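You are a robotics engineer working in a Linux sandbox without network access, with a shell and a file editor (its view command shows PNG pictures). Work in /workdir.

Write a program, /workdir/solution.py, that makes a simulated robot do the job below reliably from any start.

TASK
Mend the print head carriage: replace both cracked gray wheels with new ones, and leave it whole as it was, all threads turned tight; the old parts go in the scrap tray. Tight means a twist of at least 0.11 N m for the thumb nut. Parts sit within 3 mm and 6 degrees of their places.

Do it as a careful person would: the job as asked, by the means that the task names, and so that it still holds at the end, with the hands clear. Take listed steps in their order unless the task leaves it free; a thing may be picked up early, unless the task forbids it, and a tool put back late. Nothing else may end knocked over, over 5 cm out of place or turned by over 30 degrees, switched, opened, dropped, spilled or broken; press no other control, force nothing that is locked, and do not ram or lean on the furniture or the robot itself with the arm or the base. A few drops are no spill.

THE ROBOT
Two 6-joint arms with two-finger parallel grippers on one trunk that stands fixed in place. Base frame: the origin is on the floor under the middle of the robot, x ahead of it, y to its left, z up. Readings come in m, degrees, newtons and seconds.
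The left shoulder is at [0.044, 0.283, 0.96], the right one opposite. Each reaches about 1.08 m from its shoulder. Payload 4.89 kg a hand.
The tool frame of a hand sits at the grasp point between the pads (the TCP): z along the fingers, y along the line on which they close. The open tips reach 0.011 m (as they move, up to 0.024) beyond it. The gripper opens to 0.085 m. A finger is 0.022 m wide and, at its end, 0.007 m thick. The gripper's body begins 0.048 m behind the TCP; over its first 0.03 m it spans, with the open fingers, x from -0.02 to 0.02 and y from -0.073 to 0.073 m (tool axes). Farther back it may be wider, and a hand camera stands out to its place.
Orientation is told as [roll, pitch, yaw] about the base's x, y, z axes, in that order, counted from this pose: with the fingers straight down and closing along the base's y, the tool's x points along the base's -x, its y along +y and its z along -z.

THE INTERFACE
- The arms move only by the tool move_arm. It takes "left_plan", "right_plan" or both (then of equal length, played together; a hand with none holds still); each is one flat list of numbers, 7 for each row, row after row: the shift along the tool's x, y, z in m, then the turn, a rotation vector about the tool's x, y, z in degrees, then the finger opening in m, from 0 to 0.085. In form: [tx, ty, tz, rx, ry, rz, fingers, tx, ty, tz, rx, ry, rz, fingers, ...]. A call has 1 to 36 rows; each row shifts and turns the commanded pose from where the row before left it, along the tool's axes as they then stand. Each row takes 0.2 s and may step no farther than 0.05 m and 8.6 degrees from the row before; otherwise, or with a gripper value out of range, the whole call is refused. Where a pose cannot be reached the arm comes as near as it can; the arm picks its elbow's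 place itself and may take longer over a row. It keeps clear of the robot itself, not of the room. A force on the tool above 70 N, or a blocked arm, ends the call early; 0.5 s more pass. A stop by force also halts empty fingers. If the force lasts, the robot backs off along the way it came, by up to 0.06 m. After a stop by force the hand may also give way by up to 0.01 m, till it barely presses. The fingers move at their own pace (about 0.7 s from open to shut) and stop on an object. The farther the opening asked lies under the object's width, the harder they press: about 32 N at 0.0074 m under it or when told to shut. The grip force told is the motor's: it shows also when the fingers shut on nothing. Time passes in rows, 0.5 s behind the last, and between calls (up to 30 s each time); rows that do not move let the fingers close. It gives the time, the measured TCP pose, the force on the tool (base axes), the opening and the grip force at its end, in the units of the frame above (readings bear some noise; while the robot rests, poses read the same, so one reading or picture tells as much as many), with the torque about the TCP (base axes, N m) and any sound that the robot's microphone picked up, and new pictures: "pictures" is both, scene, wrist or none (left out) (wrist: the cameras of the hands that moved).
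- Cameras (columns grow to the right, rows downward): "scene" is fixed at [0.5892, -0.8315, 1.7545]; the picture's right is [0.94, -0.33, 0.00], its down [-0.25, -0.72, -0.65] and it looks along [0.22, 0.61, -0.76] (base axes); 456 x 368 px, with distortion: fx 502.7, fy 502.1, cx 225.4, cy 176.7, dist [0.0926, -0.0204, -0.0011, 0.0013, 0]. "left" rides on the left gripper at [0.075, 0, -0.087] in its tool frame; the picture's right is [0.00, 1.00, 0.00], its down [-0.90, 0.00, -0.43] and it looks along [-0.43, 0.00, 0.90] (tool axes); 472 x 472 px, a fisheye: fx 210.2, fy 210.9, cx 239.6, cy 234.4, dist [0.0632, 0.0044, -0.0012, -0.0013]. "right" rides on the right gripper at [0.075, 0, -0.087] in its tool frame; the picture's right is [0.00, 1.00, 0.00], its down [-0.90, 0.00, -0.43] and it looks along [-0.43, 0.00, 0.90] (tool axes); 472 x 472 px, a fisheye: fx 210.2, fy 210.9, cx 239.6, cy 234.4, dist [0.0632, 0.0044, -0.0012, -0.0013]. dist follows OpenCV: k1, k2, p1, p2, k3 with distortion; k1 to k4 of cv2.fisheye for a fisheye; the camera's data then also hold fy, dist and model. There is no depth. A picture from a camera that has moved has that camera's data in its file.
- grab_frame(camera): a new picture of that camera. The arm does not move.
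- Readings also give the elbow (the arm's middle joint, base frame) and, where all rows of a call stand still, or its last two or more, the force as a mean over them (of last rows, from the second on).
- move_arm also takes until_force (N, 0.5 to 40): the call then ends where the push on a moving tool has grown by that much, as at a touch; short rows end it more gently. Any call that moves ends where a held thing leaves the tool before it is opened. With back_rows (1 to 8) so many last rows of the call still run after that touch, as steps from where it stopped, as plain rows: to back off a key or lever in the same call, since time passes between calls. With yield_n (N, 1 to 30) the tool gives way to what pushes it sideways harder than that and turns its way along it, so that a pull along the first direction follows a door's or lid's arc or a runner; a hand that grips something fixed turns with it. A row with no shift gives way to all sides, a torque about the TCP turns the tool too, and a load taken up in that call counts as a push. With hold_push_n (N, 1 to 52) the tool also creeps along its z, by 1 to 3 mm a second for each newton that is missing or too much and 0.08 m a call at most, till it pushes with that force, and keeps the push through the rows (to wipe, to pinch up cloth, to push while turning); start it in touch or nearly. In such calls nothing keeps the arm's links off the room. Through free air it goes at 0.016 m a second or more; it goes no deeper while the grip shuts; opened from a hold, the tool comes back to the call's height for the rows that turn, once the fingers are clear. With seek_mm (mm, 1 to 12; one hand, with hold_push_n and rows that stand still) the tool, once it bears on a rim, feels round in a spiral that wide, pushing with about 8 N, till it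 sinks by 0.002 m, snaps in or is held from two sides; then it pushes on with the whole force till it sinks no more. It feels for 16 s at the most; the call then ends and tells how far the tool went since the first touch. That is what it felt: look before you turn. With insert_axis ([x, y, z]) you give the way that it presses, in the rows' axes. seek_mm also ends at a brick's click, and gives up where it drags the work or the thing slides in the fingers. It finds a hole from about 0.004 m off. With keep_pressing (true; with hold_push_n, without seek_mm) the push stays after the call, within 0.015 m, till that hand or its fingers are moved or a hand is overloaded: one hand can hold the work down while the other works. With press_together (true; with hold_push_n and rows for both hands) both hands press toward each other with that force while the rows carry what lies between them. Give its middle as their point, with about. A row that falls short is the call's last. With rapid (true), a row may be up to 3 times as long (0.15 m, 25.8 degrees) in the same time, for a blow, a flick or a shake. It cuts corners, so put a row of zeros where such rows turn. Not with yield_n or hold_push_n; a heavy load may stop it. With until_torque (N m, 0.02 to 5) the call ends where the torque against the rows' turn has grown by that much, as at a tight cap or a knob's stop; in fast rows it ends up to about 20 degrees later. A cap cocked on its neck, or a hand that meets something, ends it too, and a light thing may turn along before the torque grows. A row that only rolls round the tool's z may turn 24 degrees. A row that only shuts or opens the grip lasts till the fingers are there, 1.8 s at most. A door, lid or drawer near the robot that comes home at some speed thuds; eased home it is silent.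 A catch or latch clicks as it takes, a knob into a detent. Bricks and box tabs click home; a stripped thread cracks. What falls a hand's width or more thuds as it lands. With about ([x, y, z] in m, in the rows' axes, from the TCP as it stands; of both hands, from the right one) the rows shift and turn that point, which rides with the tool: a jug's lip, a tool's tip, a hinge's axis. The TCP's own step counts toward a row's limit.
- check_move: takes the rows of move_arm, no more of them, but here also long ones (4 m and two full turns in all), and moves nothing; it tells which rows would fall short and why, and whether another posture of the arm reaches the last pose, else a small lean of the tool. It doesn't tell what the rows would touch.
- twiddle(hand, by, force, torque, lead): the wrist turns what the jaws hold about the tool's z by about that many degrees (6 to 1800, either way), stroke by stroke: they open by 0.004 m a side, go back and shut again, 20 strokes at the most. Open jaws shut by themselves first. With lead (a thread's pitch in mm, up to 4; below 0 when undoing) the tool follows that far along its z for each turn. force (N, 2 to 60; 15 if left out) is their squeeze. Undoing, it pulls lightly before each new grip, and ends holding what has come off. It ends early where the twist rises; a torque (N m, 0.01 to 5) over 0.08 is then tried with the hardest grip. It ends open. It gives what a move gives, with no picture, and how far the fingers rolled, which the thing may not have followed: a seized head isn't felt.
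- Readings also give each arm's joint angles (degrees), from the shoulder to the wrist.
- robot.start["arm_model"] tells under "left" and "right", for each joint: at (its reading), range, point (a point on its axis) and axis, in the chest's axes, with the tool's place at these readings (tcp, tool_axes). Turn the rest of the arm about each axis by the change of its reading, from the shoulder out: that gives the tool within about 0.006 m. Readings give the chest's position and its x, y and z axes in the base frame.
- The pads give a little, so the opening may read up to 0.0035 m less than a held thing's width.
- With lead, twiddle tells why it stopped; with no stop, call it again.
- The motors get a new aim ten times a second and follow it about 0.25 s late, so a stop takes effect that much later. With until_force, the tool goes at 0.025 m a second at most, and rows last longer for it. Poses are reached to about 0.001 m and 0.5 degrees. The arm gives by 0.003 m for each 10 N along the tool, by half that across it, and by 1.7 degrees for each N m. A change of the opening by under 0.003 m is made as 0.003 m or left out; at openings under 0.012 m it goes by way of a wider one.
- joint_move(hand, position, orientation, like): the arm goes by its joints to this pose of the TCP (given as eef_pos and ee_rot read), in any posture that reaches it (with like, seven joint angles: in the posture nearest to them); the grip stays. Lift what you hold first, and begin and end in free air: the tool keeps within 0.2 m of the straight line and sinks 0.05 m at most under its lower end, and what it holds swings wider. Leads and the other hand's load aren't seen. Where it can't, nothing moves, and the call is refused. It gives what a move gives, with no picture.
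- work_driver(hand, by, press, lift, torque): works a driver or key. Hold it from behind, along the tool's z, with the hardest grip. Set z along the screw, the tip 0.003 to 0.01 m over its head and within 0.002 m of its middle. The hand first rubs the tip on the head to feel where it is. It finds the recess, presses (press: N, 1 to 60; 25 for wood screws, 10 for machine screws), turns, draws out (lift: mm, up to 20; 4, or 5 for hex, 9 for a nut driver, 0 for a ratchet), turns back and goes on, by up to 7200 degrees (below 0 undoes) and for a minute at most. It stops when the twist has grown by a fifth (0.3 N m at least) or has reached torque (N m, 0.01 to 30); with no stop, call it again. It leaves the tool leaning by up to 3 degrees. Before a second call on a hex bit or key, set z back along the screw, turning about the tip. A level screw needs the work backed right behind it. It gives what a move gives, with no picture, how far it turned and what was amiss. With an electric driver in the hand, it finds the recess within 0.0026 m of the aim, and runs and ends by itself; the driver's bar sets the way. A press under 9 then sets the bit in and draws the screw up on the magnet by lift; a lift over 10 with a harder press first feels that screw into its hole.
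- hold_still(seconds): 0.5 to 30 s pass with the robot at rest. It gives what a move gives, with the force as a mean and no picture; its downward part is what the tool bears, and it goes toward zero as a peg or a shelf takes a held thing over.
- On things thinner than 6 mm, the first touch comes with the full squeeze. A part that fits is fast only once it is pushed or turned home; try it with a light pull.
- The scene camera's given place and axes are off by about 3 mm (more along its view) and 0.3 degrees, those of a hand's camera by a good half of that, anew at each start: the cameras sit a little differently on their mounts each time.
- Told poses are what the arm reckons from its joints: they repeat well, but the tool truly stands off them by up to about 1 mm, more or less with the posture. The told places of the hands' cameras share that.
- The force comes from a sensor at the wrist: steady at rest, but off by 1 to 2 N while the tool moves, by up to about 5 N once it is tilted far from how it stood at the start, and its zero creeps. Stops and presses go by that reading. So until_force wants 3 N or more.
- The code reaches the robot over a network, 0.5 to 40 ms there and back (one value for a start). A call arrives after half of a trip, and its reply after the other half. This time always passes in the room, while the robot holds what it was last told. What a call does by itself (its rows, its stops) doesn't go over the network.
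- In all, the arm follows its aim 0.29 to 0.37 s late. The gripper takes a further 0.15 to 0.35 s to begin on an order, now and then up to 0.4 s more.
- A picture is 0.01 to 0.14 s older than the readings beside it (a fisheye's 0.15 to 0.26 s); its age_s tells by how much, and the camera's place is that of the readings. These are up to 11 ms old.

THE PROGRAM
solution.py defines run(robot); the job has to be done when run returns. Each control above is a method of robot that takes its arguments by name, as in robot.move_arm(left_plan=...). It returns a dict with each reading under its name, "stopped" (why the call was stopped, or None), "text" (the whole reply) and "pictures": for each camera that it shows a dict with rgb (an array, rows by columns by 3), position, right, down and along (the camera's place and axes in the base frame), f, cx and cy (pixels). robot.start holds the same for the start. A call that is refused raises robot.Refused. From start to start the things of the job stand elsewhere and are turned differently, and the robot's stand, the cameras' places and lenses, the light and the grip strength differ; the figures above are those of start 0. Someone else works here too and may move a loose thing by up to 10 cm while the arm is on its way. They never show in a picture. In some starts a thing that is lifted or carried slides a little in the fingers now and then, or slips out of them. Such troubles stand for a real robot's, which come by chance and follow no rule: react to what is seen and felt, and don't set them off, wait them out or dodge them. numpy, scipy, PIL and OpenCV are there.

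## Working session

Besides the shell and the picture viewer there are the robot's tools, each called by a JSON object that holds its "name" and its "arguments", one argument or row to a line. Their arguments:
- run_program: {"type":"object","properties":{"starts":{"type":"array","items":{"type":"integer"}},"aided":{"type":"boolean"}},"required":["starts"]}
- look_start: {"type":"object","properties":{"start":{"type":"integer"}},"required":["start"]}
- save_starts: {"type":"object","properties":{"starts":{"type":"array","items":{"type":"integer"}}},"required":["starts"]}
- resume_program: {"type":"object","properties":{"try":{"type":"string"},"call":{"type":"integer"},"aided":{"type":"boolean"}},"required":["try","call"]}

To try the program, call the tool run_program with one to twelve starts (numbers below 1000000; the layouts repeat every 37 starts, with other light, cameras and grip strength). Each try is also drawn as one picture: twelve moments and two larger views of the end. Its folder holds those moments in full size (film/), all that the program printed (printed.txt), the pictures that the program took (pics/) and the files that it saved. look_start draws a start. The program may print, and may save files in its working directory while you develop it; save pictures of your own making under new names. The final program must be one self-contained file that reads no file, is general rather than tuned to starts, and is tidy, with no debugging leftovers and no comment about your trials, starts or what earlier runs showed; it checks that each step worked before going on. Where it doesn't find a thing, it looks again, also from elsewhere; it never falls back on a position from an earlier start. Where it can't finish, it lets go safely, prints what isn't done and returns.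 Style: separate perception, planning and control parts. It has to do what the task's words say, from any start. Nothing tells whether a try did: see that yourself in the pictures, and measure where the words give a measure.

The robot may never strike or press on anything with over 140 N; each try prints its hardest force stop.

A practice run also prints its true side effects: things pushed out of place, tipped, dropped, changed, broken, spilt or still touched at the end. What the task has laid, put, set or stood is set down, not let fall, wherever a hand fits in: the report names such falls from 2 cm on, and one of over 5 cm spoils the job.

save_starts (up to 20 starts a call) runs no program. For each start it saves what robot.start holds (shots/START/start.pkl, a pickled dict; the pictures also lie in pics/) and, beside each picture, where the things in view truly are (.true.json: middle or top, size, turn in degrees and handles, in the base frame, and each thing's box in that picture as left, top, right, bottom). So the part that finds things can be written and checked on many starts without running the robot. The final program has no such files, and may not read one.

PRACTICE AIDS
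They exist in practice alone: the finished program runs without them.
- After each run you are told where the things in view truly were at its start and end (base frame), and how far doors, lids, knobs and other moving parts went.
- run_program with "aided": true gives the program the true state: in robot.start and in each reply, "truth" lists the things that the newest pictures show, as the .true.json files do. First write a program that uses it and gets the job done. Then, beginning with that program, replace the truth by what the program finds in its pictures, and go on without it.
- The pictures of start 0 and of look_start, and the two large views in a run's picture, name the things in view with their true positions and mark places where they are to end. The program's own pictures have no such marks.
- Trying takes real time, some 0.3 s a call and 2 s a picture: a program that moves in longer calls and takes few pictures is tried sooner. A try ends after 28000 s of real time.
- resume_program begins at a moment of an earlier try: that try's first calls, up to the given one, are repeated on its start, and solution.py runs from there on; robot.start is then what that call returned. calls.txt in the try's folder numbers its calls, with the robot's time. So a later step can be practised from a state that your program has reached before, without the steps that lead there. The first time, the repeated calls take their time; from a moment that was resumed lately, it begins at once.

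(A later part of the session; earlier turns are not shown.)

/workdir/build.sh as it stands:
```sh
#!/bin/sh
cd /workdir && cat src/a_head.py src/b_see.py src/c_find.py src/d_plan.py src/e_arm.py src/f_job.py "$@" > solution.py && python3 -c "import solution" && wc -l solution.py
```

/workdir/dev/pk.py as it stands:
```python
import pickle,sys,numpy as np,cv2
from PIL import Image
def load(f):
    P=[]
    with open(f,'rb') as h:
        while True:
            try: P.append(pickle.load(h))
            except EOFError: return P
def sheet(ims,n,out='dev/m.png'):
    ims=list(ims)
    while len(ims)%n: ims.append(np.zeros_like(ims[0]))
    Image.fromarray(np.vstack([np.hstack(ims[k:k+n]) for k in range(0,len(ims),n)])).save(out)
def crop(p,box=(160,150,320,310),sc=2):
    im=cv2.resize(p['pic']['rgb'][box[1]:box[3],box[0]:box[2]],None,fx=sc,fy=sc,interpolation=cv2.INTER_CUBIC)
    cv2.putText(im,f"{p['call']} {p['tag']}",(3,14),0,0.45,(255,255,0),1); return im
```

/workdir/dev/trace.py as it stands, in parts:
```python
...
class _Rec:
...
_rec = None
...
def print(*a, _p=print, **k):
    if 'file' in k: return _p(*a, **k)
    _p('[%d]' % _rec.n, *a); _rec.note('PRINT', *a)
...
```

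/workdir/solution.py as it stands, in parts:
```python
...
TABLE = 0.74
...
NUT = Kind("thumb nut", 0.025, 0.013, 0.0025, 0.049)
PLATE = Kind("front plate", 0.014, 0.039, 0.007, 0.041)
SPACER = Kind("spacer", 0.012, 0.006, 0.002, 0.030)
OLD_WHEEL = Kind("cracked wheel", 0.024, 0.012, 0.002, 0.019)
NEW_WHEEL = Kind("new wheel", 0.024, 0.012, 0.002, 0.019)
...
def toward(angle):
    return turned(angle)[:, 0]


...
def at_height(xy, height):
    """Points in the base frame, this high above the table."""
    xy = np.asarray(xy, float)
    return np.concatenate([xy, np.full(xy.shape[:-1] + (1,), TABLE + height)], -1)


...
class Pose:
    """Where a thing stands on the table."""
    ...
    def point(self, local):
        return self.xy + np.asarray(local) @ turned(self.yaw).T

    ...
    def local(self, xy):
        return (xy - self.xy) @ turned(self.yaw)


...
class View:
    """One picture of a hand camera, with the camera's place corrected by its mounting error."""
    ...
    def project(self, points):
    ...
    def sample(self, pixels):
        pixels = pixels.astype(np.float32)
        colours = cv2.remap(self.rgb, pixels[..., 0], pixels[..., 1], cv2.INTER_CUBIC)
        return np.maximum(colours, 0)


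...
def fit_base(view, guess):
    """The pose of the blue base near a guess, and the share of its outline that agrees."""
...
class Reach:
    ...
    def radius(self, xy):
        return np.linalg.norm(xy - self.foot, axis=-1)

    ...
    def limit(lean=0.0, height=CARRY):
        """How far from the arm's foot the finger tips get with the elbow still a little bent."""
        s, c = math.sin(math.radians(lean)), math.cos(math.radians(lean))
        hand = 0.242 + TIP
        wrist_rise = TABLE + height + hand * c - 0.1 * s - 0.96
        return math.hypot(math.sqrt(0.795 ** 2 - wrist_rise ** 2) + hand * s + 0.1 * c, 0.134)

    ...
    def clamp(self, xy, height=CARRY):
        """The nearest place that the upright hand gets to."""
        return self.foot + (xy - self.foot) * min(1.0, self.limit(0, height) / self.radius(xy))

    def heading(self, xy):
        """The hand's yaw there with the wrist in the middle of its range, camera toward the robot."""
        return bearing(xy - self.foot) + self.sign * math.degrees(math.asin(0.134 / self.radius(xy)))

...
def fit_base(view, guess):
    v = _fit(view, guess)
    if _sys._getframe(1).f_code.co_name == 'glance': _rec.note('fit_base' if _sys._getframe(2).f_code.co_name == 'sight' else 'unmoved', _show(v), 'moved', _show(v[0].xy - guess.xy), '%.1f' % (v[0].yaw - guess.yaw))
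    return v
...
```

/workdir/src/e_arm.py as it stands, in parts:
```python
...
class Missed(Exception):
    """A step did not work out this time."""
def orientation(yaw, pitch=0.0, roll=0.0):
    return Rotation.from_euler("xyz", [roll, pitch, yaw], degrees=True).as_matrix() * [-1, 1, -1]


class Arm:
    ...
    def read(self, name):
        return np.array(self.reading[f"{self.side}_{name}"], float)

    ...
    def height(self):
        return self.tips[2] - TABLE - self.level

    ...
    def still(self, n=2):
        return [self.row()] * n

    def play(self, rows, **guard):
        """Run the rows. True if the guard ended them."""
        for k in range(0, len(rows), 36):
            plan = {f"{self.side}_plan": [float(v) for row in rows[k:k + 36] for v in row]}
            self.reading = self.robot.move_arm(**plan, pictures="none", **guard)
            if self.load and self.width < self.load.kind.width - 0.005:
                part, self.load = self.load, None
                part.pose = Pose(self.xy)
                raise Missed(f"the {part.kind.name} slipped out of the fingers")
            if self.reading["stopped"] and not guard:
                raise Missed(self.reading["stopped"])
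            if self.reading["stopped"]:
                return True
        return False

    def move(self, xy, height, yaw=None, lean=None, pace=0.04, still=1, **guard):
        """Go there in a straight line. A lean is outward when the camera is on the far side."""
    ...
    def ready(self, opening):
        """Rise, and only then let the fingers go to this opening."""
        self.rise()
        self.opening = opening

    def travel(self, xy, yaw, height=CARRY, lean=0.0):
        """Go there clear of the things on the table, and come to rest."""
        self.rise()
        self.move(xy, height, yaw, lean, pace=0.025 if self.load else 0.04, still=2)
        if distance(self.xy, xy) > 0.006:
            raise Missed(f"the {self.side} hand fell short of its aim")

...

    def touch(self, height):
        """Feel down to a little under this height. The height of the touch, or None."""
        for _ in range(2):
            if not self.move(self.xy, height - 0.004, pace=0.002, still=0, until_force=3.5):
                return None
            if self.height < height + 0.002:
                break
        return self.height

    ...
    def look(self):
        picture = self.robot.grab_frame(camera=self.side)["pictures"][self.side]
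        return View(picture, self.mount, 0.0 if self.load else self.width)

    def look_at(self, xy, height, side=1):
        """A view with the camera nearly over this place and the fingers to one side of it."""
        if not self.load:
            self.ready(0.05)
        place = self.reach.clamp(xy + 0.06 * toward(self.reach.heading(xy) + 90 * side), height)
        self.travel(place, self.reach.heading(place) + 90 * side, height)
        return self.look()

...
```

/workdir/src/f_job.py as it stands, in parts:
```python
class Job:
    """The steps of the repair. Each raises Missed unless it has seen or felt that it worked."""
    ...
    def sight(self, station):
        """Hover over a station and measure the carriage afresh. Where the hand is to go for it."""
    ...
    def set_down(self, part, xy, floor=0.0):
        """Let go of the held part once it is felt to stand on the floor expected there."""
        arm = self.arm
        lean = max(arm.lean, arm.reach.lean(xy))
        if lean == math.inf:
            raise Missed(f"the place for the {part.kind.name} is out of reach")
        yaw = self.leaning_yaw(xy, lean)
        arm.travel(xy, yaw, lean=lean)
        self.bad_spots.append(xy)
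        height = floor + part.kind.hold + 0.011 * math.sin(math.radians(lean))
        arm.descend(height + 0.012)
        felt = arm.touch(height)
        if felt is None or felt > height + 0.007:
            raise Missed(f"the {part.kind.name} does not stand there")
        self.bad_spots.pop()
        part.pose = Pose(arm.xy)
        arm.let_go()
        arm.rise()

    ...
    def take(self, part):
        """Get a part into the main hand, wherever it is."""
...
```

```bash
cd /workdir; python - <<'E'
import re
p='src/e_arm.py'; s=open(p).read()
s=s.replace('''            if self.reading["stopped"] and not guard:
                raise Missed(self.reading["stopped"])
            if self.reading["stopped"]:
                return True
''','''            stopped = self.reading["stopped"]
            if stopped and not guard and (self.load or "held thing" not in stopped):
                raise Missed(stopped)
            if stopped:
                return True
''')
open(p,'w').write(s)
p='src/f_job.py'; s=open(p).read()
s=s.replace('''        felt = arm.touch(height)
        if felt is None or felt > height + 0.007:
''','''        felt = arm.touch(height, 0.004 + part.kind.hold)
        if felt is None or felt > height + 0.009:
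''')
open(p,'w').write(s)
p='src/e_arm.py'; s=open(p).read()
s=s.replace('''    def touch(self, height):
        """Feel down to a little under this height. The height of the touch, or None."""
        for _ in range(2):
            if not self.move(self.xy, height - 0.004,''','''    def touch(self, height, beyond=0.004):
        """Feel down to a little under this height. The height of the touch, or None."""
        for _ in range(2):
            if not self.move(self.xy, height - beyond,''')
open(p,'w').write(s)
E
cat > dev/x_drop.py <<'E'


# ---------------- development only: let parts fall near the carriage and record how they lie ----------------
import random as _random
_NAMES = {NUT: 'thumb nut', SPACER: 'aluminum spacer', OLD_WHEEL: 'cracked gray wheel', NEW_WHEEL: 'roller wheel', PLATE: 'front plate'}
_truth = [None]
_grab = _Rec.grab_frame
def _g(s, camera):
    r = _grab(s, camera); _truth[0] = r.get('truth', []); return r
_Rec.grab_frame = _g
def _ring(self, xy):
    arm = self.arm; arm.ready(0.085); n0 = _rec.n
    place = arm.reach.clamp(xy)
    turns = (135, 45, -45, -135) if arm.yaw > arm.reach.heading(arm.xy) else (-135, -45, 45, 135)
    for turn in turns:
        arm.travel(place, arm.reach.heading(place) + turn); arm.look()
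    return n0, _rec.n
def _drop(self, part):
    if self.attempt > 1:
        self.arm.load = None; return
    self.take(part); arm = self.arm
    stud = self.sight(part.station)
    while True:
        start = stud + 0.1 * toward(_random.uniform(0, 360))
        if arm.reach.radius(start) < arm.reach.limit(): break
    arm.travel(start, arm.yaw); arm.look()
    before = [t for t in _truth[0] if t['name'] == _NAMES[part.kind] and t['centre'][2] < 0.805]
    axes = orientation(arm.yaw); d = axes.T @ np.array([*(stud - start) / 4, 0])
    k = _random.choice([1, 2, 2, 3]); arm.load = None
    rows = [[*d, 0, 0, 0, arm.opening if i < k else part.kind.width + 0.02] for i in range(4)]
    arm.opening = part.kind.width + 0.02
    arm.play(rows + arm.still(6))
    arm.look_at(stud, 0.18)
    now = [t for t in _truth[0] if t['name'] == _NAMES[part.kind]]
    if not now: return
    t = max(now, key=lambda t: min([np.linalg.norm(np.subtract(t['centre'], b['centre'])) for b in before] + [1]))
    xy = np.array(t['centre'][:2])
    calls = _ring(self, xy)
    part.pose = Pose(xy)
    print('DROP', part.kind.name, 'k', k, 'local', np.round(self.carriage.local(xy) * 1e3), 'z %.0f' % ((t['centre'][2] - TABLE) * 1e3), 'tilt', t['tilt'])
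    with open('drops.pks', 'ab') as f:
        _pickle.dump(dict(kind=part.kind.name, calls=calls, truth=t, carriage=(self.carriage.xy, self.carriage.yaw), tray=(self.tray.xy, self.tray.yaw), index=self.parts.index(part),
                          parts=[None if p.pose is None else (p.pose.xy, p.pose.yaw) for p in self.parts], tops=[p.top for p in self.parts]), f)
def _steps(self):
    yield "survey", self.survey, ()
    yield "measure", self.measure, ()
    yield "reach", self.bring_within_reach, ()
    yield "gauge", self.gauge, ()
    for part in self.nuts: yield "drop", _drop, (self, part)
    yield "plate", self.remove, (self.plate,)
    for part in self.spacers + self.old_wheels[:1] + self.new_wheels[:1] + self.old_wheels[1:] + self.new_wheels[1:] + [self.plate]:
        yield "drop", _drop, (self, part)
Job.steps = _steps
_carry = Job.carry_out
def _c(self, step, arguments):
    ok = _carry(self, step, arguments); return ok or step is _drop
Job.carry_out = _c
E
./build.sh dev/trace.py dev/x_drop.py; python -c "import ast;ast.parse(open('solution.py').read())"
```

```text
1407 solution.py
```

{"name": "run_program", "arguments": {
  "starts": [1,2,3,5,6,7,8,9,12,13,14,17],
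  "aided": true
}}

```text
start 1: the program ran to its end; ended at 742 s after 483 calls; force stops 0; side effects: none; picture: runs/018_start1/film.png
truly, at the start (base frame, m): print head carriage middle [0.775, 0.24, 0.769], turned -67.0 degrees; brass spacer middle [0.782, 0.273, 0.754], turned -67.0 degrees; roller wheel middle [0.64, 0.278, 0.745], turned -27.0 degrees; aluminum spacer middle [0.782, 0.273, 0.775], turned -67.0 degrees; brass spacer middle [0.804, 0.222, 0.754], turned -67.0 degrees; roller wheel middle [0.824, 0.379, 0.745], turned 76.0 degrees; brass spacer middle [0.756, 0.232, 0.754], turned -67.0 degrees; roller wheel middle [0.756, 0.232, 0.764], turned -67.0 degrees; aluminum spacer middle [0.756, 0.232, 0.775], turned -67.0 degrees; front plate middle [0.775, 0.24, 0.79], turned -67.0 degrees; thumb nut middle [0.782, 0.273, 0.79], turned -67.0 degrees; thumb nut middle [0.804, 0.222, 0.79], turned -67.0 degrees; thumb nut middle [0.756, 0.232, 0.79], turned -67.0 degrees; cracked gray wheel middle [0.782, 0.273, 0.764], turned -67.0 degrees; cracked gray wheel middle [0.804, 0.222, 0.764], turned -67.0 degrees; scrap tray inside top [0.79, -0.04, 0.744], turned -90.0 degrees
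truly, at the end (base frame, m): print head carriage middle [0.785, 0.239, 0.769], turned -60.0 degrees; brass spacer middle [0.788, 0.273, 0.754], turned -60.0 degrees; roller wheel middle [0.809, 0.248, 0.755], turned 16.0 degrees; aluminum spacer middle [0.765, 0.291, 0.752], turned 165.0 degrees; roller wheel middle [0.828, 0.274, 0.745], turned -100.0 degrees; aluminum spacer middle [0.816, 0.225, 0.775], turned -55.0 degrees; brass spacer middle [0.767, 0.229, 0.754], turned -61.0 degrees; roller wheel middle [0.767, 0.229, 0.764], turned -62.0 degrees; aluminum spacer middle [0.767, 0.229, 0.775], turned -61.0 degrees; front plate middle [0.844, 0.308, 0.749], turned -70.0 degrees; thumb nut middle [0.763, 0.309, 0.746], turned -118.0 degrees; thumb nut middle [0.8, 0.209, 0.764], turned -111.0 degrees; thumb nut middle [0.775, 0.205, 0.76], turned -17.0 degrees; cracked gray wheel middle [0.784, 0.251, 0.755], turned 115.0 degrees; cracked gray wheel middle [0.816, 0.224, 0.764], turned -55.0 degrees; scrap tray inside top [0.79, -0.04, 0.744], turned -90.0 degrees
[118] DROP thumb nut k 1 local [25. -1.] z 24 tilt 116
[203] DROP thumb nut k 2 local [-71.  17.] z 6 tilt 180
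[284] DROP thumb nut k 2 local [ 27. -25.] z 20 tilt 158
[319] Trying again: something is in the way of the hand
[331] Trying again: something is in the way of the hand
[364] DROP spacer k 2 local [-33.   1.] z 15 tilt 180
[374] Trying again: something is in the way of the hand
[383] Trying again: something is in the way of the hand
[390] Trying again: the fingers missed the new wheel
[418] DROP new wheel k 1 local [-12.  50.] z 10 tilt 137
[481] DROP front plate k 2 local [-31.  85.] z 9 tilt 0
[483] The carriage is mended.

start 2: the program ran to its end; ended at 781 s after 486 calls; force stops 0; side effects: xc worn0 was dropped, not set down; picture: runs/018_start2/film.png
truly, at the start (base frame, m): print head carriage middle [0.745, 0.284, 0.769], turned -96.0 degrees; roller wheel middle [0.882, 0.077, 0.745], turned 11.0 degrees; roller wheel middle [0.904, 0.236, 0.745], turned 20.0 degrees; roller wheel middle [0.724, 0.287, 0.764], turned -96.0 degrees; front plate middle [0.744, 0.284, 0.79], turned -96.0 degrees; thumb nut middle [0.767, 0.31, 0.79], turned -96.0 degrees; thumb nut middle [0.761, 0.254, 0.79], turned -96.0 degrees; thumb nut middle [0.724, 0.287, 0.79], turned -96.0 degrees; cracked gray wheel middle [0.767, 0.31, 0.764], turned -96.0 degrees; cracked gray wheel middle [0.761, 0.254, 0.764], turned -96.0 degrees; scrap tray inside top [0.769, 0.095, 0.744], turned 44.0 degrees; scrap tray middle [0.769, 0.095, 0.751], turned 44.0 degrees
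truly, at the end (base frame, m): print head carriage middle [0.752, 0.272, 0.769], turned -84.0 degrees; brass spacer middle [0.769, 0.302, 0.754], turned -84.0 degrees; roller wheel middle [0.781, 0.275, 0.755], turned -78.0 degrees; aluminum spacer middle [0.81, 0.293, 0.745], turned -83.0 degrees; brass spacer middle [0.775, 0.246, 0.754], turned -84.0 degrees; roller wheel middle [0.758, 0.243, 0.755], turned 62.0 degrees; aluminum spacer middle [0.821, 0.142, 0.746], turned 176.0 degrees; roller wheel middle [0.732, 0.27, 0.764], turned -84.0 degrees; aluminum spacer middle [0.732, 0.27, 0.775], turned -83.0 degrees; front plate middle [0.751, 0.28, 0.782], turned -86.0 degrees; thumb nut middle [1.035, 0.695, 0.753], turned 48.0 degrees; thumb nut middle [0.696, 0.157, 0.746], turned 5.0 degrees; thumb nut middle [0.732, 0.244, 0.758], turned -130.0 degrees; cracked gray wheel middle [0.755, 0.267, 0.755], turned -88.0 degrees; cracked gray wheel middle [0.816, 0.245, 0.745], turned -90.0 degrees; scrap tray inside top [0.77, 0.094, 0.744], turned 44.0 degrees
[113] DROP thumb nut k 3 local [124. -42.] z 6 tilt 180
[194] DROP thumb nut k 3 local [-364.  275.] z 13 tilt 90
[275] DROP thumb nut k 2 local [ 25. -22.] z 18 tilt 18
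[322] DROP spacer k 3 local [135.  55.] z 6 tilt 90
[350] DROP spacer k 2 local [-17.  60.] z 5 tilt 0
[381] DROP cracked wheel k 2 local [32. 61.] z 5 tilt 180
[405] DROP new wheel k 2 local [-1. 29.] z 15 tilt 0
[436] DROP cracked wheel k 2 local [4. 2.] z 15 tilt 0
[460] DROP new wheel k 1 local [28.  3.] z 15 tilt 0
[484] DROP front plate k 3 local [-9. -1.] z 42 tilt 48
[486] The carriage is mended.

start 3: the program ran to its end; ended at 787 s after 501 calls; force stops 0; side effects: xc worn1 was dropped, not set down; picture: runs/018_start3/film.png
truly, at the start (base frame, m): print head carriage middle [0.66, 0.13, 0.769], turned -61.0 degrees; brass spacer middle [0.664, 0.164, 0.754], turned -61.0 degrees; roller wheel middle [0.81, 0.269, 0.745], turned 52.0 degrees; roller wheel middle [0.633, 0.395, 0.745], turned -95.0 degrees; aluminum spacer middle [0.691, 0.115, 0.775], turned -61.0 degrees; roller wheel middle [0.642, 0.12, 0.764], turned -61.0 degrees; aluminum spacer middle [0.642, 0.12, 0.775], turned -61.0 degrees; front plate middle [0.66, 0.13, 0.79], turned -61.0 degrees; thumb nut middle [0.664, 0.164, 0.79], turned -61.0 degrees; thumb nut middle [0.691, 0.115, 0.79], turned -61.0 degrees; thumb nut middle [0.642, 0.12, 0.79], turned -61.0 degrees; cracked gray wheel middle [0.664, 0.164, 0.764], turned -61.0 degrees; cracked gray wheel middle [0.691, 0.115, 0.764], turned -61.0 degrees; scrap tray inside top [0.79, -0.14, 0.744], turned -90.0 degrees; scrap tray middle [0.79, -0.14, 0.751], turned -90.0 degrees
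truly, at the end (base frame, m): print head carriage middle [0.664, 0.138, 0.769], turned -51.0 degrees; brass spacer middle [0.661, 0.173, 0.754], turned -42.0 degrees; roller wheel middle [0.688, 0.205, 0.745], turned 176.0 degrees; aluminum spacer middle [0.773, 0.278, 0.746], turned 101.0 degrees; brass spacer middle [0.697, 0.129, 0.754], turned -52.0 degrees; roller wheel middle [0.661, 0.147, 0.755], turned -100.0 degrees; aluminum spacer middle [0.685, 0.147, 0.755], turned -81.0 degrees; brass spacer middle [0.648, 0.125, 0.754], turned -51.0 degrees; roller wheel middle [0.648, 0.125, 0.764], turned -51.0 degrees; aluminum spacer middle [0.648, 0.125, 0.775], turned -54.0 degrees; front plate middle [0.605, 0.105, 0.755], turned -47.0 degrees; thumb nut middle [0.578, 0.713, 0.753], turned -73.0 degrees; thumb nut middle [0.686, 0.018, 0.746], turned 25.0 degrees; thumb nut middle [0.636, 0.146, 0.758], turned -116.0 degrees; cracked gray wheel middle [0.637, 0.167, 0.755], turned 93.0 degrees; cracked gray wheel middle [0.721, 0.078, 0.745], turned 148.0 degrees
[117] DROP thumb nut k 2 local [113. -35.] z 6 tilt 0
[199] DROP thumb nut k 3 local [-499.  270.] z 13 tilt 90
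[280] DROP thumb nut k 2 local [-29. -15.] z 18 tilt 21
[328] DROP spacer k 2 local [-26.  20.] z 35 tilt 0
[353] DROP spacer k 2 local [-40. 173.] z 6 tilt 90
[385] DROP cracked wheel k 1 local [85.  7.] z 5 tilt 0
[409] DROP new wheel k 3 local [-8.  3.] z 15 tilt 0
[440] DROP cracked wheel k 2 local [-37.  -2.] z 15 tilt 0
[464] DROP new wheel k 2 local [-33.  49.] z 11 tilt 55
[473] Trying again: the front plate slipped out of the fingers
[499] DROP front plate k 1 local [ -9. -66.] z 15 tilt 11
[501] The carriage is mended.

start 5: the program ran to its end; ended at 675 s after 405 calls; force stops 0; side effects: none; picture: runs/018_start5/film.png
truly, at the start (base frame, m): print head carriage middle [0.787, 0.125, 0.769], turned -155.0 degrees; brass spacer middle [0.821, 0.118, 0.754], turned -155.0 degrees; roller wheel middle [0.885, 0.511, 0.745], turned -176.0 degrees; aluminum spacer middle [0.821, 0.118, 0.775], turned -155.0 degrees; brass spacer middle [0.77, 0.095, 0.754], turned -155.0 degrees; roller wheel middle [0.753, 0.412, 0.745], turned -168.0 degrees; aluminum spacer middle [0.77, 0.095, 0.775], turned -155.0 degrees; roller wheel middle [0.779, 0.143, 0.764], turned -155.0 degrees; front plate middle [0.787, 0.125, 0.79], turned -155.0 degrees; thumb nut middle [0.821, 0.118, 0.79], turned -155.0 degrees; thumb nut middle [0.77, 0.095, 0.79], turned -155.0 degrees; thumb nut middle [0.779, 0.143, 0.79], turned -155.0 degrees; cracked gray wheel middle [0.821, 0.118, 0.764], turned -155.0 degrees; cracked gray wheel middle [0.77, 0.095, 0.764], turned -155.0 degrees; scrap tray inside top [0.84, -0.04, 0.744], turned -90.0 degrees
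truly, at the end (base frame, m): 
[107] DROP thumb nut k 2 local [82. 34.] z 6 tilt 180
[405] The carriage is mended.

start 6: the program ran to its end; ended at 754 s after 437 calls; force stops 0; side effects: none; picture: runs/018_start6/film.png
truly, at the start (base frame, m): print head carriage middle [0.825, 0.055, 0.769], turned -112.0 degrees; brass spacer middle [0.854, 0.073, 0.754], turned -112.0 degrees; roller wheel middle [0.918, 0.336, 0.745], turned 149.0 degrees; brass spacer middle [0.833, 0.021, 0.754], turned -112.0 degrees; roller wheel middle [0.89, 0.214, 0.745], turned -19.0 degrees; aluminum spacer middle [0.833, 0.021, 0.775], turned -112.0 degrees; brass spacer middle [0.806, 0.062, 0.754], turned -112.0 degrees; roller wheel middle [0.806, 0.062, 0.764], turned -112.0 degrees; aluminum spacer middle [0.806, 0.062, 0.775], turned -112.0 degrees; front plate middle [0.824, 0.055, 0.79], turned -112.0 degrees; thumb nut middle [0.854, 0.073, 0.79], turned -112.0 degrees; thumb nut middle [0.833, 0.021, 0.79], turned -112.0 degrees; thumb nut middle [0.806, 0.062, 0.79], turned -112.0 degrees; cracked gray wheel middle [0.854, 0.073, 0.764], turned -112.0 degrees; cracked gray wheel middle [0.833, 0.021, 0.764], turned -112.0 degrees; scrap tray inside top [0.94, -0.14, 0.744], turned -90.0 degrees
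truly, at the end (base frame, m): 
[119] DROP thumb nut k 1 local [58. -5.] z 13 tilt 140
[196] DROP thumb nut k 2 local [-39.  -1.] z 16 tilt 0
[262] Trying again: the left hand fell short of its aim
[437] The carriage is mended.

start 7: the program ran to its end; ended at 526 s after 332 calls; force stops 0; side effects: none; picture: runs/018_start7/film.png
truly, at the start (base frame, m): print head carriage middle [0.684, 0.253, 0.769], turned -87.0 degrees; roller wheel middle [0.77, 0.351, 0.745], turned -134.0 degrees; roller wheel middle [0.8, 0.451, 0.745], turned -150.0 degrees; roller wheel middle [0.664, 0.252, 0.764], turned -87.0 degrees; front plate middle [0.684, 0.253, 0.79], turned -87.0 degrees; thumb nut middle [0.703, 0.282, 0.79], turned -87.0 degrees; thumb nut middle [0.706, 0.226, 0.79], turned -87.0 degrees; thumb nut middle [0.664, 0.252, 0.79], turned -87.0 degrees; cracked gray wheel middle [0.703, 0.282, 0.764], turned -87.0 degrees; cracked gray wheel middle [0.706, 0.226, 0.764], turned -87.0 degrees; scrap tray inside top [0.79, -0.04, 0.744], turned -90.0 degrees; scrap tray middle [0.79, -0.04, 0.751], turned -90.0 degrees
truly, at the end (base frame, m): print head carriage middle [0.7, 0.227, 0.769], turned -82.0 degrees; roller wheel middle [0.77, 0.351, 0.745], turned -134.0 degrees; roller wheel middle [0.8, 0.451, 0.745], turned -150.0 degrees; roller wheel middle [0.68, 0.223, 0.764], turned -82.0 degrees; front plate middle [0.7, 0.226, 0.79], turned -82.0 degrees; thumb nut middle [0.653, 0.312, 0.753], turned 13.0 degrees; thumb nut middle [1.01, 0.215, 0.753], turned 1.0 degrees; thumb nut middle [0.716, 0.244, 0.796], turned 168.0 degrees; cracked gray wheel middle [0.716, 0.257, 0.764], turned -82.0 degrees;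 cracked gray wheel middle [0.724, 0.201, 0.764], turned -82.0 degrees; scrap tray inside top [0.79, -0.04, 0.744], turned -90.0 degrees
[105] DROP thumb nut k 2 local [ 79. 321.] z 13 tilt 90
[177] DROP thumb nut k 2 local [-55. -18.] z 14 tilt 122
[255] DROP thumb nut k 2 local [-11.  17.] z 62 tilt 43
[268] Trying again: something is in the way of the hand
[283] Trying again: something is in the way of the hand
[292] Trying again: something is in the way of the hand
[304] Trying again: something is in the way of the hand
[319] Trying again: something is in the way of the hand
[328] Trying again: something is in the way of the hand
[332] Not done: plate; drop; drop; drop; drop; drop; drop; drop

start 8: the program ran to its end; ended at 700 s after 411 calls; force stops 0; side effects: none; picture: runs/018_start8/film.png
truly, at the start (base frame, m): print head carriage middle [0.763, 0.114, 0.769], turned -86.0 degrees; roller wheel middle [0.785, 0.284, 0.745], turned -74.0 degrees; roller wheel middle [0.832, 0.321, 0.745], turned 123.0 degrees; aluminum spacer middle [0.784, 0.087, 0.775], turned -86.0 degrees; roller wheel middle [0.742, 0.112, 0.764], turned -86.0 degrees; front plate middle [0.762, 0.113, 0.79], turned -86.0 degrees; thumb nut middle [0.781, 0.143, 0.79], turned -86.0 degrees; thumb nut middle [0.784, 0.087, 0.79], turned -86.0 degrees; thumb nut middle [0.742, 0.112, 0.79], turned -86.0 degrees; cracked gray wheel middle [0.781, 0.143, 0.764], turned -86.0 degrees; cracked gray wheel middle [0.784, 0.087, 0.764], turned -86.0 degrees; scrap tray inside top [0.922, 0.063, 0.744], turned -1.0 degrees
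truly, at the end (base frame, m): 
[113] DROP thumb nut k 2 local [ 1. 36.] z 16 tilt 180
[187] DROP thumb nut k 3 local [-94. -45.] z 6 tilt 180
[411] The carriage is mended.

start 9: the program ran to its end; ended at 736 s after 443 calls; force stops 0; side effects: xc worn0 was dropped, not set down; picture: runs/018_start9/film.png
truly, at the start (base frame, m): print head carriage middle [0.786, 0.245, 0.769], turned -44.0 degrees; brass spacer middle [0.78, 0.279, 0.754], turned -44.0 degrees; roller wheel middle [0.695, 0.081, 0.745], turned -169.0 degrees; aluminum spacer middle [0.78, 0.279, 0.775], turned -44.0 degrees; roller wheel middle [0.773, 0.378, 0.745], turned -26.0 degrees; brass spacer middle [0.772, 0.23, 0.754], turned -44.0 degrees; roller wheel middle [0.772, 0.23, 0.764], turned -44.0 degrees; aluminum spacer middle [0.772, 0.23, 0.775], turned -44.0 degrees; front plate middle [0.786, 0.245, 0.79], turned -44.0 degrees; thumb nut middle [0.78, 0.279, 0.79], turned -44.0 degrees; thumb nut middle [0.82, 0.24, 0.79], turned -44.0 degrees; thumb nut middle [0.772, 0.23, 0.79], turned -44.0 degrees; cracked gray wheel middle [0.78, 0.279, 0.764], turned -44.0 degrees; cracked gray wheel middle [0.82, 0.24, 0.764], turned -44.0 degrees; scrap tray inside top [0.79, -0.09, 0.744], turned -90.0 degrees; scrap tray middle [0.79, -0.09, 0.751], turned -90.0 degrees
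truly, at the end (base frame, m): 
[116] DROP thumb nut k 3 local [160. -33.] z 13 tilt 90
[195] DROP thumb nut k 1 local [-74.  63.] z 6 tilt 0
[265] DROP thumb nut k 3 local [  1. -18.] z 55 tilt 0
[278] Trying again: the front plate takes the carriage with it
[321] DROP spacer k 3 local [-13.  19.] z 16 tilt 90
[430] Trying again: the front plate is not to be seen
[442] Trying again: the front plate is not to be seen
[443] The carriage is mended.

start 12: the program ran to its end; ended at 787 s after 480 calls; force stops 0; side effects: none; picture: runs/018_start12/film.png
truly, at the start (base frame, m): print head carriage middle [0.78, 0.466, 0.769], turned -75.0 degrees; roller wheel middle [0.664, 0.189, 0.745], turned -133.0 degrees; roller wheel middle [0.643, -0.007, 0.745], turned -97.0 degrees; roller wheel middle [0.76, 0.461, 0.764], turned -75.0 degrees; front plate middle [0.779, 0.466, 0.79], turned -75.0 degrees; thumb nut middle [0.792, 0.498, 0.79], turned -75.0 degrees; thumb nut middle [0.806, 0.444, 0.79], turned -75.0 degrees; thumb nut middle [0.76, 0.461, 0.79], turned -75.0 degrees; cracked gray wheel middle [0.792, 0.498, 0.764], turned -75.0 degrees; cracked gray wheel middle [0.806, 0.444, 0.764], turned -75.0 degrees; scrap tray inside top [0.833, 0.106, 0.744], turned 127.0 degrees
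truly, at the end (base frame, m): print head carriage middle [0.781, 0.458, 0.769], turned -60.0 degrees; brass spacer middle [0.785, 0.493, 0.754], turned -60.0 degrees; roller wheel middle [0.786, 0.437, 0.755], turned 27.0 degrees; aluminum spacer middle [0.792, 0.532, 0.746], turned -15.0 degrees; brass spacer middle [0.812, 0.443, 0.754], turned -61.0 degrees; roller wheel middle [0.76, 0.492, 0.755], turned -7.0 degrees; aluminum spacer middle [0.768, 0.471, 0.755], turned 30.0 degrees; roller wheel middle [0.764, 0.448, 0.764], turned -63.0 degrees; aluminum spacer middle [0.764, 0.448, 0.775], turned -59.0 degrees; front plate middle [0.729, 0.422, 0.757], turned -61.0 degrees; thumb nut middle [0.914, 0.415, 0.753], turned -48.0 degrees; thumb nut middle [0.831, 0.511, 0.746], turned -37.0 degrees; thumb nut middle [0.901, 0.501, 0.746], turned 179.0 degrees; cracked gray wheel middle [0.782, 0.473, 0.762], turned -125.0 degrees; cracked gray wheel middle [0.812, 0.465, 0.755], turned -65.0 degrees; scrap tray inside top [0.833, 0.106, 0.744], turned 127.0 degrees
[111] DROP thumb nut k 3 local [-14.  42.] z 16 tilt 0
[195] DROP thumb nut k 1 local [102.  95.] z 13 tilt 90
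[276] DROP thumb nut k 2 local [ 22. 125.] z 6 tilt 0
[319] DROP spacer k 2 local [-29.  21.] z 35 tilt 0
[344] DROP spacer k 3 local [-60.  47.] z 6 tilt 90
[375] DROP cracked wheel k 3 local [-29.  21.] z 24 tilt 0
[399] DROP new wheel k 2 local [18. -4.] z 15 tilt 180
[430] DROP cracked wheel k 2 local [-13.   8.] z 22 tilt 90
[454] DROP new wheel k 2 local [-41.  -0.] z 15 tilt 0
[478] DROP front plate k 1 local [  4. -62.] z 17 tilt 17
[480] The carriage is mended.

start 13: the program ran to its end; ended at 581 s after 370 calls; force stops 0; side effects: xc nut0 on the floor; picture: runs/018_start13/film.png
truly, at the start (base frame, m): print head carriage middle [0.676, 0.203, 0.769], turned -25.0 degrees; roller wheel middle [0.748, 0.052, 0.745], turned -146.0 degrees; aluminum spacer middle [0.66, 0.233, 0.775], turned -25.0 degrees; roller wheel middle [0.783, 0.459, 0.745], turned 75.0 degrees; roller wheel middle [0.668, 0.185, 0.764], turned -25.0 degrees; front plate middle [0.676, 0.203, 0.79], turned -25.0 degrees; thumb nut middle [0.66, 0.233, 0.79], turned -25.0 degrees; thumb nut middle [0.71, 0.21, 0.79], turned -25.0 degrees; thumb nut middle [0.668, 0.185, 0.79], turned -25.0 degrees; cracked gray wheel middle [0.66, 0.233, 0.764], turned -25.0 degrees; cracked gray wheel middle [0.71, 0.21, 0.764], turned -25.0 degrees; scrap tray inside top [0.79, -0.09, 0.744], turned -90.0 degrees; scrap tray middle [0.79, -0.09, 0.751], turned -90.0 degrees
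truly, at the end (base frame, m): print head carriage middle [0.686, 0.202, 0.769], turned -16.0 degrees; brass spacer middle [0.665, 0.229, 0.754], turned -16.0 degrees; roller wheel middle [0.748, 0.052, 0.745], turned -146.0 degrees; aluminum spacer middle [0.665, 0.229, 0.775], turned -15.0 degrees; roller wheel middle [0.783, 0.459, 0.745], turned 75.0 degrees; aluminum spacer middle [0.719, 0.214, 0.775], turned -16.0 degrees; roller wheel middle [0.681, 0.182, 0.764], turned -16.0 degrees; front plate middle [0.687, 0.202, 0.79], turned -15.0 degrees; thumb nut middle [-0.766, 0.232, 0.013], turned 179.0 degrees; thumb nut middle [0.767, 0.222, 0.746], turned -117.0 degrees; thumb nut middle [0.677, 0.225, 0.802], turned 58.0 degrees; cracked gray wheel middle [0.665, 0.229, 0.764], turned -16.0 degrees; cracked gray wheel middle [0.719, 0.214, 0.764], turned -16.0 degrees; scrap tray inside top [0.79, -0.09, 0.744], turned -90.0 degrees
[124] DROP thumb nut k 2 local [72. 51.] z 6 tilt 180
[199] Trying again: the left hand fell short of its aim
[208] Trying again: the thumb nut is not on its stud
[290] DROP thumb nut k 2 local [-18.  18.] z 62 tilt 3
[303] Trying again: something is in the way of the hand
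[312] Trying again: something is in the way of the hand
[327] Trying again: something is in the way of the hand
[336] Trying again: something is in the way of the hand
[351] Trying again: something is in the way of the hand
[366] Trying again: something is in the way of the hand
[370] Not done: plate; drop; drop; drop; drop; drop; drop; drop

start 14: the program ran to its end; ended at 722 s after 438 calls; force stops 0; side effects: none; picture: runs/018_start14/film.png
truly, at the start (base frame, m): print head carriage middle [0.727, 0.005, 0.769], turned -23.0 degrees; brass spacer middle [0.709, 0.035, 0.754], turned -23.0 degrees; roller wheel middle [0.768, 0.32, 0.745], turned -100.0 degrees; aluminum spacer middle [0.709, 0.035, 0.775], turned -23.0 degrees; brass spacer middle [0.761, 0.012, 0.754], turned -23.0 degrees; roller wheel middle [0.883, 0.253, 0.745], turned -117.0 degrees; roller wheel middle [0.719, -0.014, 0.764], turned -23.0 degrees; front plate middle [0.727, 0.005, 0.79], turned -23.0 degrees; thumb nut middle [0.709, 0.035, 0.79], turned -23.0 degrees; thumb nut middle [0.761, 0.012, 0.79], turned -23.0 degrees; thumb nut middle [0.719, -0.014, 0.79], turned -23.0 degrees; cracked gray wheel middle [0.709, 0.035, 0.764], turned -23.0 degrees; cracked gray wheel middle [0.761, 0.012, 0.764], turned -23.0 degrees; scrap tray inside top [0.867, 0.054, 0.744], turned -84.0 degrees; scrap tray middle [0.867, 0.054, 0.751], turned -84.0 degrees
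truly, at the end (base frame, m): 
[102] DROP thumb nut k 2 local [20. 49.] z 11 tilt 45
[186] DROP thumb nut k 2 local [-98.  34.] z 6 tilt 180
[261] DROP thumb nut k 3 local [ 2. -9.] z 57 tilt 90
[308] DROP spacer k 2 local [-4. -5.] z 15 tilt 180
[336] DROP spacer k 1 local [-64. -26.] z 6 tilt 90
[367] DROP cracked wheel k 1 local [47. 75.] z 5 tilt 0
[427] Trying again: the fingers missed the front plate
[434] Trying again: the fingers missed the front plate
[438] The carriage is mended.

start 17: the program ran to its end; ended at 757 s after 481 calls; force stops 0; side effects: none; picture: runs/018_start17/film.png
truly, at the start (base frame, m): print head carriage middle [0.902, 0.357, 0.769], turned -128.0 degrees; brass spacer middle [0.935, 0.367, 0.754], turned -128.0 degrees; roller wheel middle [0.803, 0.364, 0.745], turned 30.0 degrees; aluminum spacer middle [0.935, 0.367, 0.775], turned -128.0 degrees; brass spacer middle [0.9, 0.322, 0.754], turned -128.0 degrees; roller wheel middle [0.835, 0.478, 0.745], turned 114.0 degrees; brass spacer middle [0.885, 0.369, 0.754], turned -128.0 degrees; roller wheel middle [0.885, 0.369, 0.764], turned -128.0 degrees; aluminum spacer middle [0.885, 0.369, 0.775], turned -128.0 degrees; front plate middle [0.901, 0.357, 0.79], turned -128.0 degrees; thumb nut middle [0.935, 0.367, 0.79], turned -128.0 degrees; thumb nut middle [0.9, 0.322, 0.79], turned -128.0 degrees; thumb nut middle [0.885, 0.369, 0.79], turned -128.0 degrees; cracked gray wheel middle [0.935, 0.367, 0.764], turned -128.0 degrees; cracked gray wheel middle [0.9, 0.322, 0.764], turned -128.0 degrees; scrap tray inside top [0.783, 0.177, 0.744], turned -160.0 degrees
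truly, at the end (base frame, m): print head carriage middle [0.904, 0.361, 0.769], turned -125.0 degrees; brass spacer middle [0.936, 0.372, 0.754], turned -125.0 degrees; roller wheel middle [0.892, 0.343, 0.76], turned -121.0 degrees; aluminum spacer middle [0.931, 0.422, 0.745], turned -101.0 degrees; brass spacer middle [0.904, 0.327, 0.754], turned -125.0 degrees; roller wheel middle [0.912, 0.381, 0.755], turned 88.0 degrees; brass spacer middle [0.887, 0.372, 0.754], turned -125.0 degrees; roller wheel middle [0.887, 0.372, 0.764], turned -125.0 degrees; aluminum spacer middle [0.887, 0.372, 0.775], turned -125.0 degrees; front plate middle [0.898, 0.294, 0.761], turned -116.0 degrees; thumb nut middle [0.915, 0.35, 0.756], turned 119.0 degrees; thumb nut middle [0.827, 0.246, 0.753], turned -43.0 degrees; thumb nut middle [0.858, 0.359, 0.758], turned 123.0 degrees; cracked gray wheel middle [0.918, 0.355, 0.767], turned 47.0 degrees; cracked gray wheel middle [0.881, 0.328, 0.755], turned 145.0 degrees; scrap tray inside top [0.783, 0.176, 0.744], turned -160.0 degrees
[123] DROP thumb nut k 2 local [134.  10.] z 13 tilt 90
[192] DROP thumb nut k 2 local [ 4. 16.] z 16 tilt 0
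[265] DROP thumb nut k 2 local [ 27. -34.] z 18 tilt 20
[319] DROP spacer k 2 local [47. 16.] z 15 tilt 0
[350] DROP spacer k 2 local [-67. -11.] z 5 tilt 0
[382] DROP cracked wheel k 3 local [40.  1.] z 15 tilt 180
[406] DROP new wheel k 2 local [21.  2.] z 20 tilt 39
[431] DROP cracked wheel k 3 local [-4. 16.] z 27 tilt 180
[455] DROP new wheel k 2 local [-22.  -3.] z 15 tilt 0
[479] DROP front plate k 1 local [57. 35.] z 21 tilt 4
[481] The carriage is mended.
```

```bash
cd /workdir; cat > dev/dr.py <<'E'
import sys,glob; sys.path.insert(0,'dev')
from pk import *
def samples(pat='018_*'):
    out=[]
    for d in sorted(glob.glob('runs/'+pat)):
        try: D=load(d+'/drops.pks')
        except FileNotFoundError: continue
        P=load(d+'/pics.pks')
        for s in D:
            s['run']=d; s['pics']=[p for p in P if s['calls'][0]<p['call']<=s['calls'][1]]
            s['before']=[p for p in P if p['call']<=s['calls'][0]][-1]
            out.append(s)
    return out
E
python - <<'E'
import sys; sys.path.insert(0,'dev')
from dr import *
S=samples(); print(len(S))
ims=[]
for i in (0,3,4,11,12,15):
    s=S[i]; print(i,s['run'],s['kind'],s['truth'])
    for p in s['pics']: ims.append(crop(p,(165,150,315,300),2))
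sheet(ims,4)
E
```

```text
66
0 runs/018_start1 thumb nut {'name': 'thumb nut', 'centre': [0.789, 0.216, 0.764], 'size': [0.026, 0.026, 0.012], 'yaw': -111.0, 'tilt': 116, 'foot_top_z': [0.745, 0.783]}
3 runs/018_start1 spacer {'name': 'aluminum spacer', 'centre': [0.771, 0.269, 0.755], 'size': [0.012, 0.012, 0.011], 'yaw': 146.0, 'tilt': 180, 'foot_top_z': [0.75, 0.761]}
4 runs/018_start1 new wheel {'name': 'roller wheel', 'centre': [0.823, 0.275, 0.75], 'size': [0.024, 0.024, 0.011], 'yaw': -91.0, 'tilt': 137, 'foot_top_z': [0.735, 0.766]}
11 runs/018_start12 cracked wheel {'name': 'cracked gray wheel', 'centre': [0.785, 0.492, 0.764], 'size': [0.024, 0.024, 0.011], 'yaw': -60.0, 'tilt': 0, 'foot_top_z': [0.759, 0.77]}
12 runs/018_start12 new wheel {'name': 'roller wheel', 'centre': [0.786, 0.437, 0.755], 'size': [0.024, 0.024, 0.011], 'yaw': 26.0, 'tilt': 180, 'foot_top_z': [0.75, 0.761]}
15 runs/018_start12 front plate {'name': 'front plate', 'centre': [0.729, 0.422, 0.757], 'size': [0.073, 0.058, 0.019], 'yaw': -61.0, 'tilt': 17, 'foot_top_z': [0.737, 0.778]}
```

View /workdir/dev/m.png

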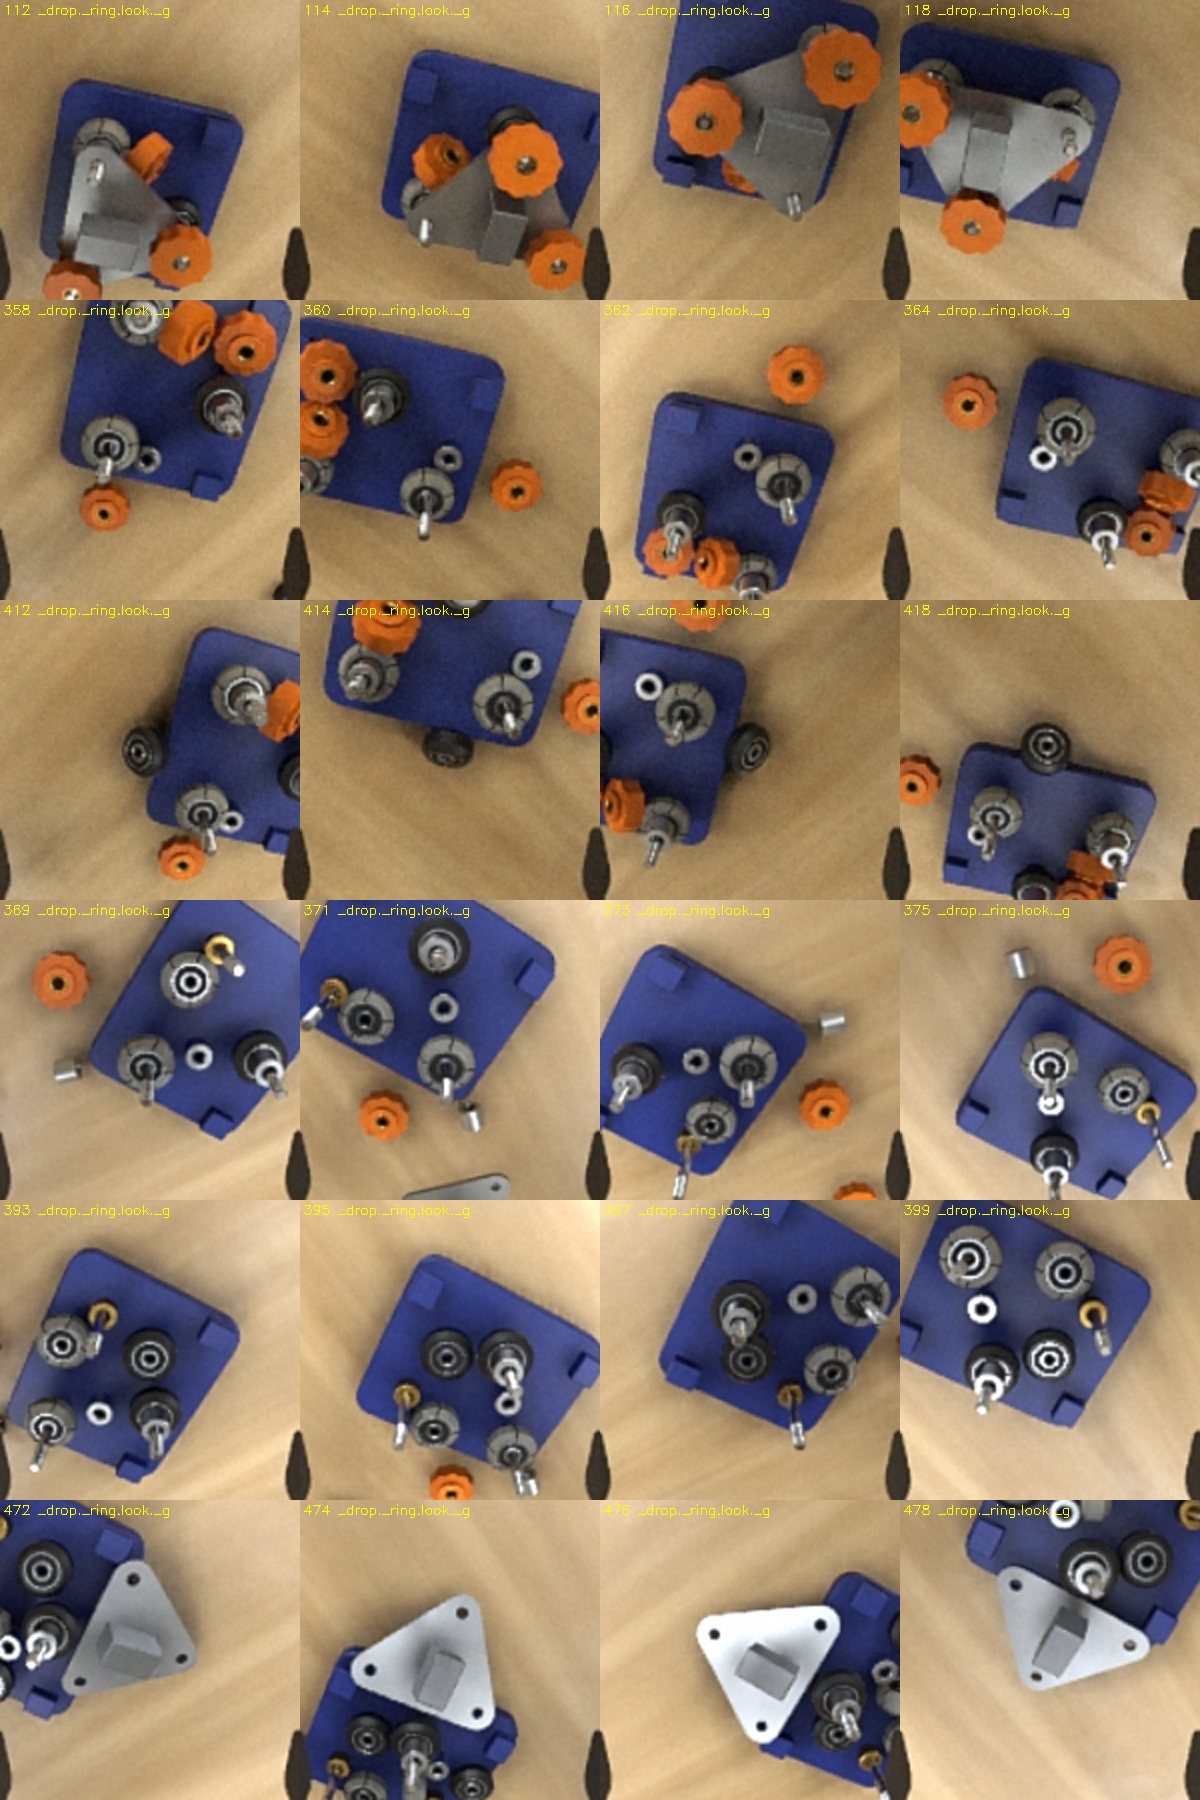

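```bash
cd /workdir; ./build.sh >/dev/null; cp solution.py dev/sol.py; python - <<'E'
import sys; sys.path.insert(0,'dev')
from dr import *
import sol
from sol import *
S=samples()
for i,s in enumerate(S): print(i,s['run'][-7:],s['kind'][:9],s['truth']['tilt'],round((s['truth']['centre'][2]-.74)*1e3),end=' | ')
s=S[12]; ims=[]
car=Pose(*s['carriage'])
for p in s['pics']:
    v=View(p['pic'],p['mount'],p['w']); c,sh=fit_base(v,car)
    t=np.arange(-0.06,0.06,0.0004); X,Y=np.meshgrid(t,-t)
    im=v.sample(v.project(at_height(c.point(np.stack([X,Y],-1)),0.0095))).clip(0,255)
    im=(255*(im/255)**0.6).astype(np.uint8)
    for k in range(0,300,25): im[k,::3]=255; im[::3,k]=255
    ims.append(im)
for i in [i for i,s in enumerate(S) if s['truth']['tilt']==90 and s['kind']!='spacer'][:3]:
    for p in S[i]['pics']:
        v=View(p['pic'],p['mount'],p['w']); u=v.project(np.array(S[i]['truth']['centre'])).round().astype(int)
        ims.append(crop(p,(u[0]-25,u[1]-25,u[0]+25,u[1]+25),6))
sheet(ims,4)
E
```

```text
0 _start1 thumb nut 116 24 | 1 _start1 thumb nut 180 6 | 2 _start1 thumb nut 158 20 | 3 _start1 spacer 180 15 | 4 _start1 new wheel 137 10 | 5 _start1 front pla 0 9 | 6 start12 thumb nut 0 16 | 7 start12 thumb nut 90 13 | 8 start12 thumb nut 0 6 | 9 start12 spacer 0 35 | 10 start12 spacer 90 6 | 11 start12 cracked w 0 24 | 12 start12 new wheel 180 15 | 13 start12 cracked w 90 22 | 14 start12 new wheel 0 15 | 15 start12 front pla 17 17 | 16 start13 thumb nut 180 6 | 17 start13 thumb nut 3 62 | 18 start14 thumb nut 45 11 | 19 start14 thumb nut 180 6 | 20 start14 thumb nut 90 57 | 21 start14 spacer 180 15 | 22 start14 spacer 90 6 | 23 start14 cracked w 0 5 | 24 start17 thumb nut 90 13 | 25 start17 thumb nut 0 16 | 26 start17 thumb nut 20 18 | 27 start17 spacer 0 15 | 28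 start17 spacer 0 5 | 29 start17 cracked w 180 15 | 30 start17 new wheel 39 20 | 31 start17 cracked w 180 27 | 32 start17 new wheel 0 15 | 33 start17 front pla 4 21 | 34 _start2 thumb nut 180 6 | 35 _start2 thumb nut 90 13 | 36 _start2 thumb nut 18 18 | 37 _start2 spacer 90 6 | 38 _start2 spacer 0 5 | 39 _start2 cracked w 180 5 | 40 _start2 new wheel 0 15 | 41 _start2 cracked w 0 15 | 42 _start2 new wheel 0 15 | 43 _start2 front pla 48 42 | 44 _start3 thumb nut 0 6 | 45 _start3 thumb nut 90 13 | 46 _start3 thumb nut 21 18 | 47 _start3 spacer 0 35 | 48 _start3 spacer 90 6 | 49 _start3 cracked w 0 5 | 50 _start3 new wheel 0 15 | 51 _start3 cracked w 0 15 | 52 _start3 new wheel 55 11 | 53 _start3 front pla 11 15 | 54 _start5 thumb nut 180 6 | 55 _start6 thumb nut 140 13 | 56 _start6 thumb nut 0 16 | 57 _start7 thumb nut 90 13 | 58 _start7 thumb nut 122 14 | 59 _start7 thumb nut 43 62 | 60 _start8 thumb nut 180 16 | 61 _start8 thumb nut 180 6 | 62 _start9 thumb nut 90 13 | 63 _start9 thumb nut 0 6 | 64 _start9 thumb nut 0 55 | 65 _start9 spacer 90 16 | 
```

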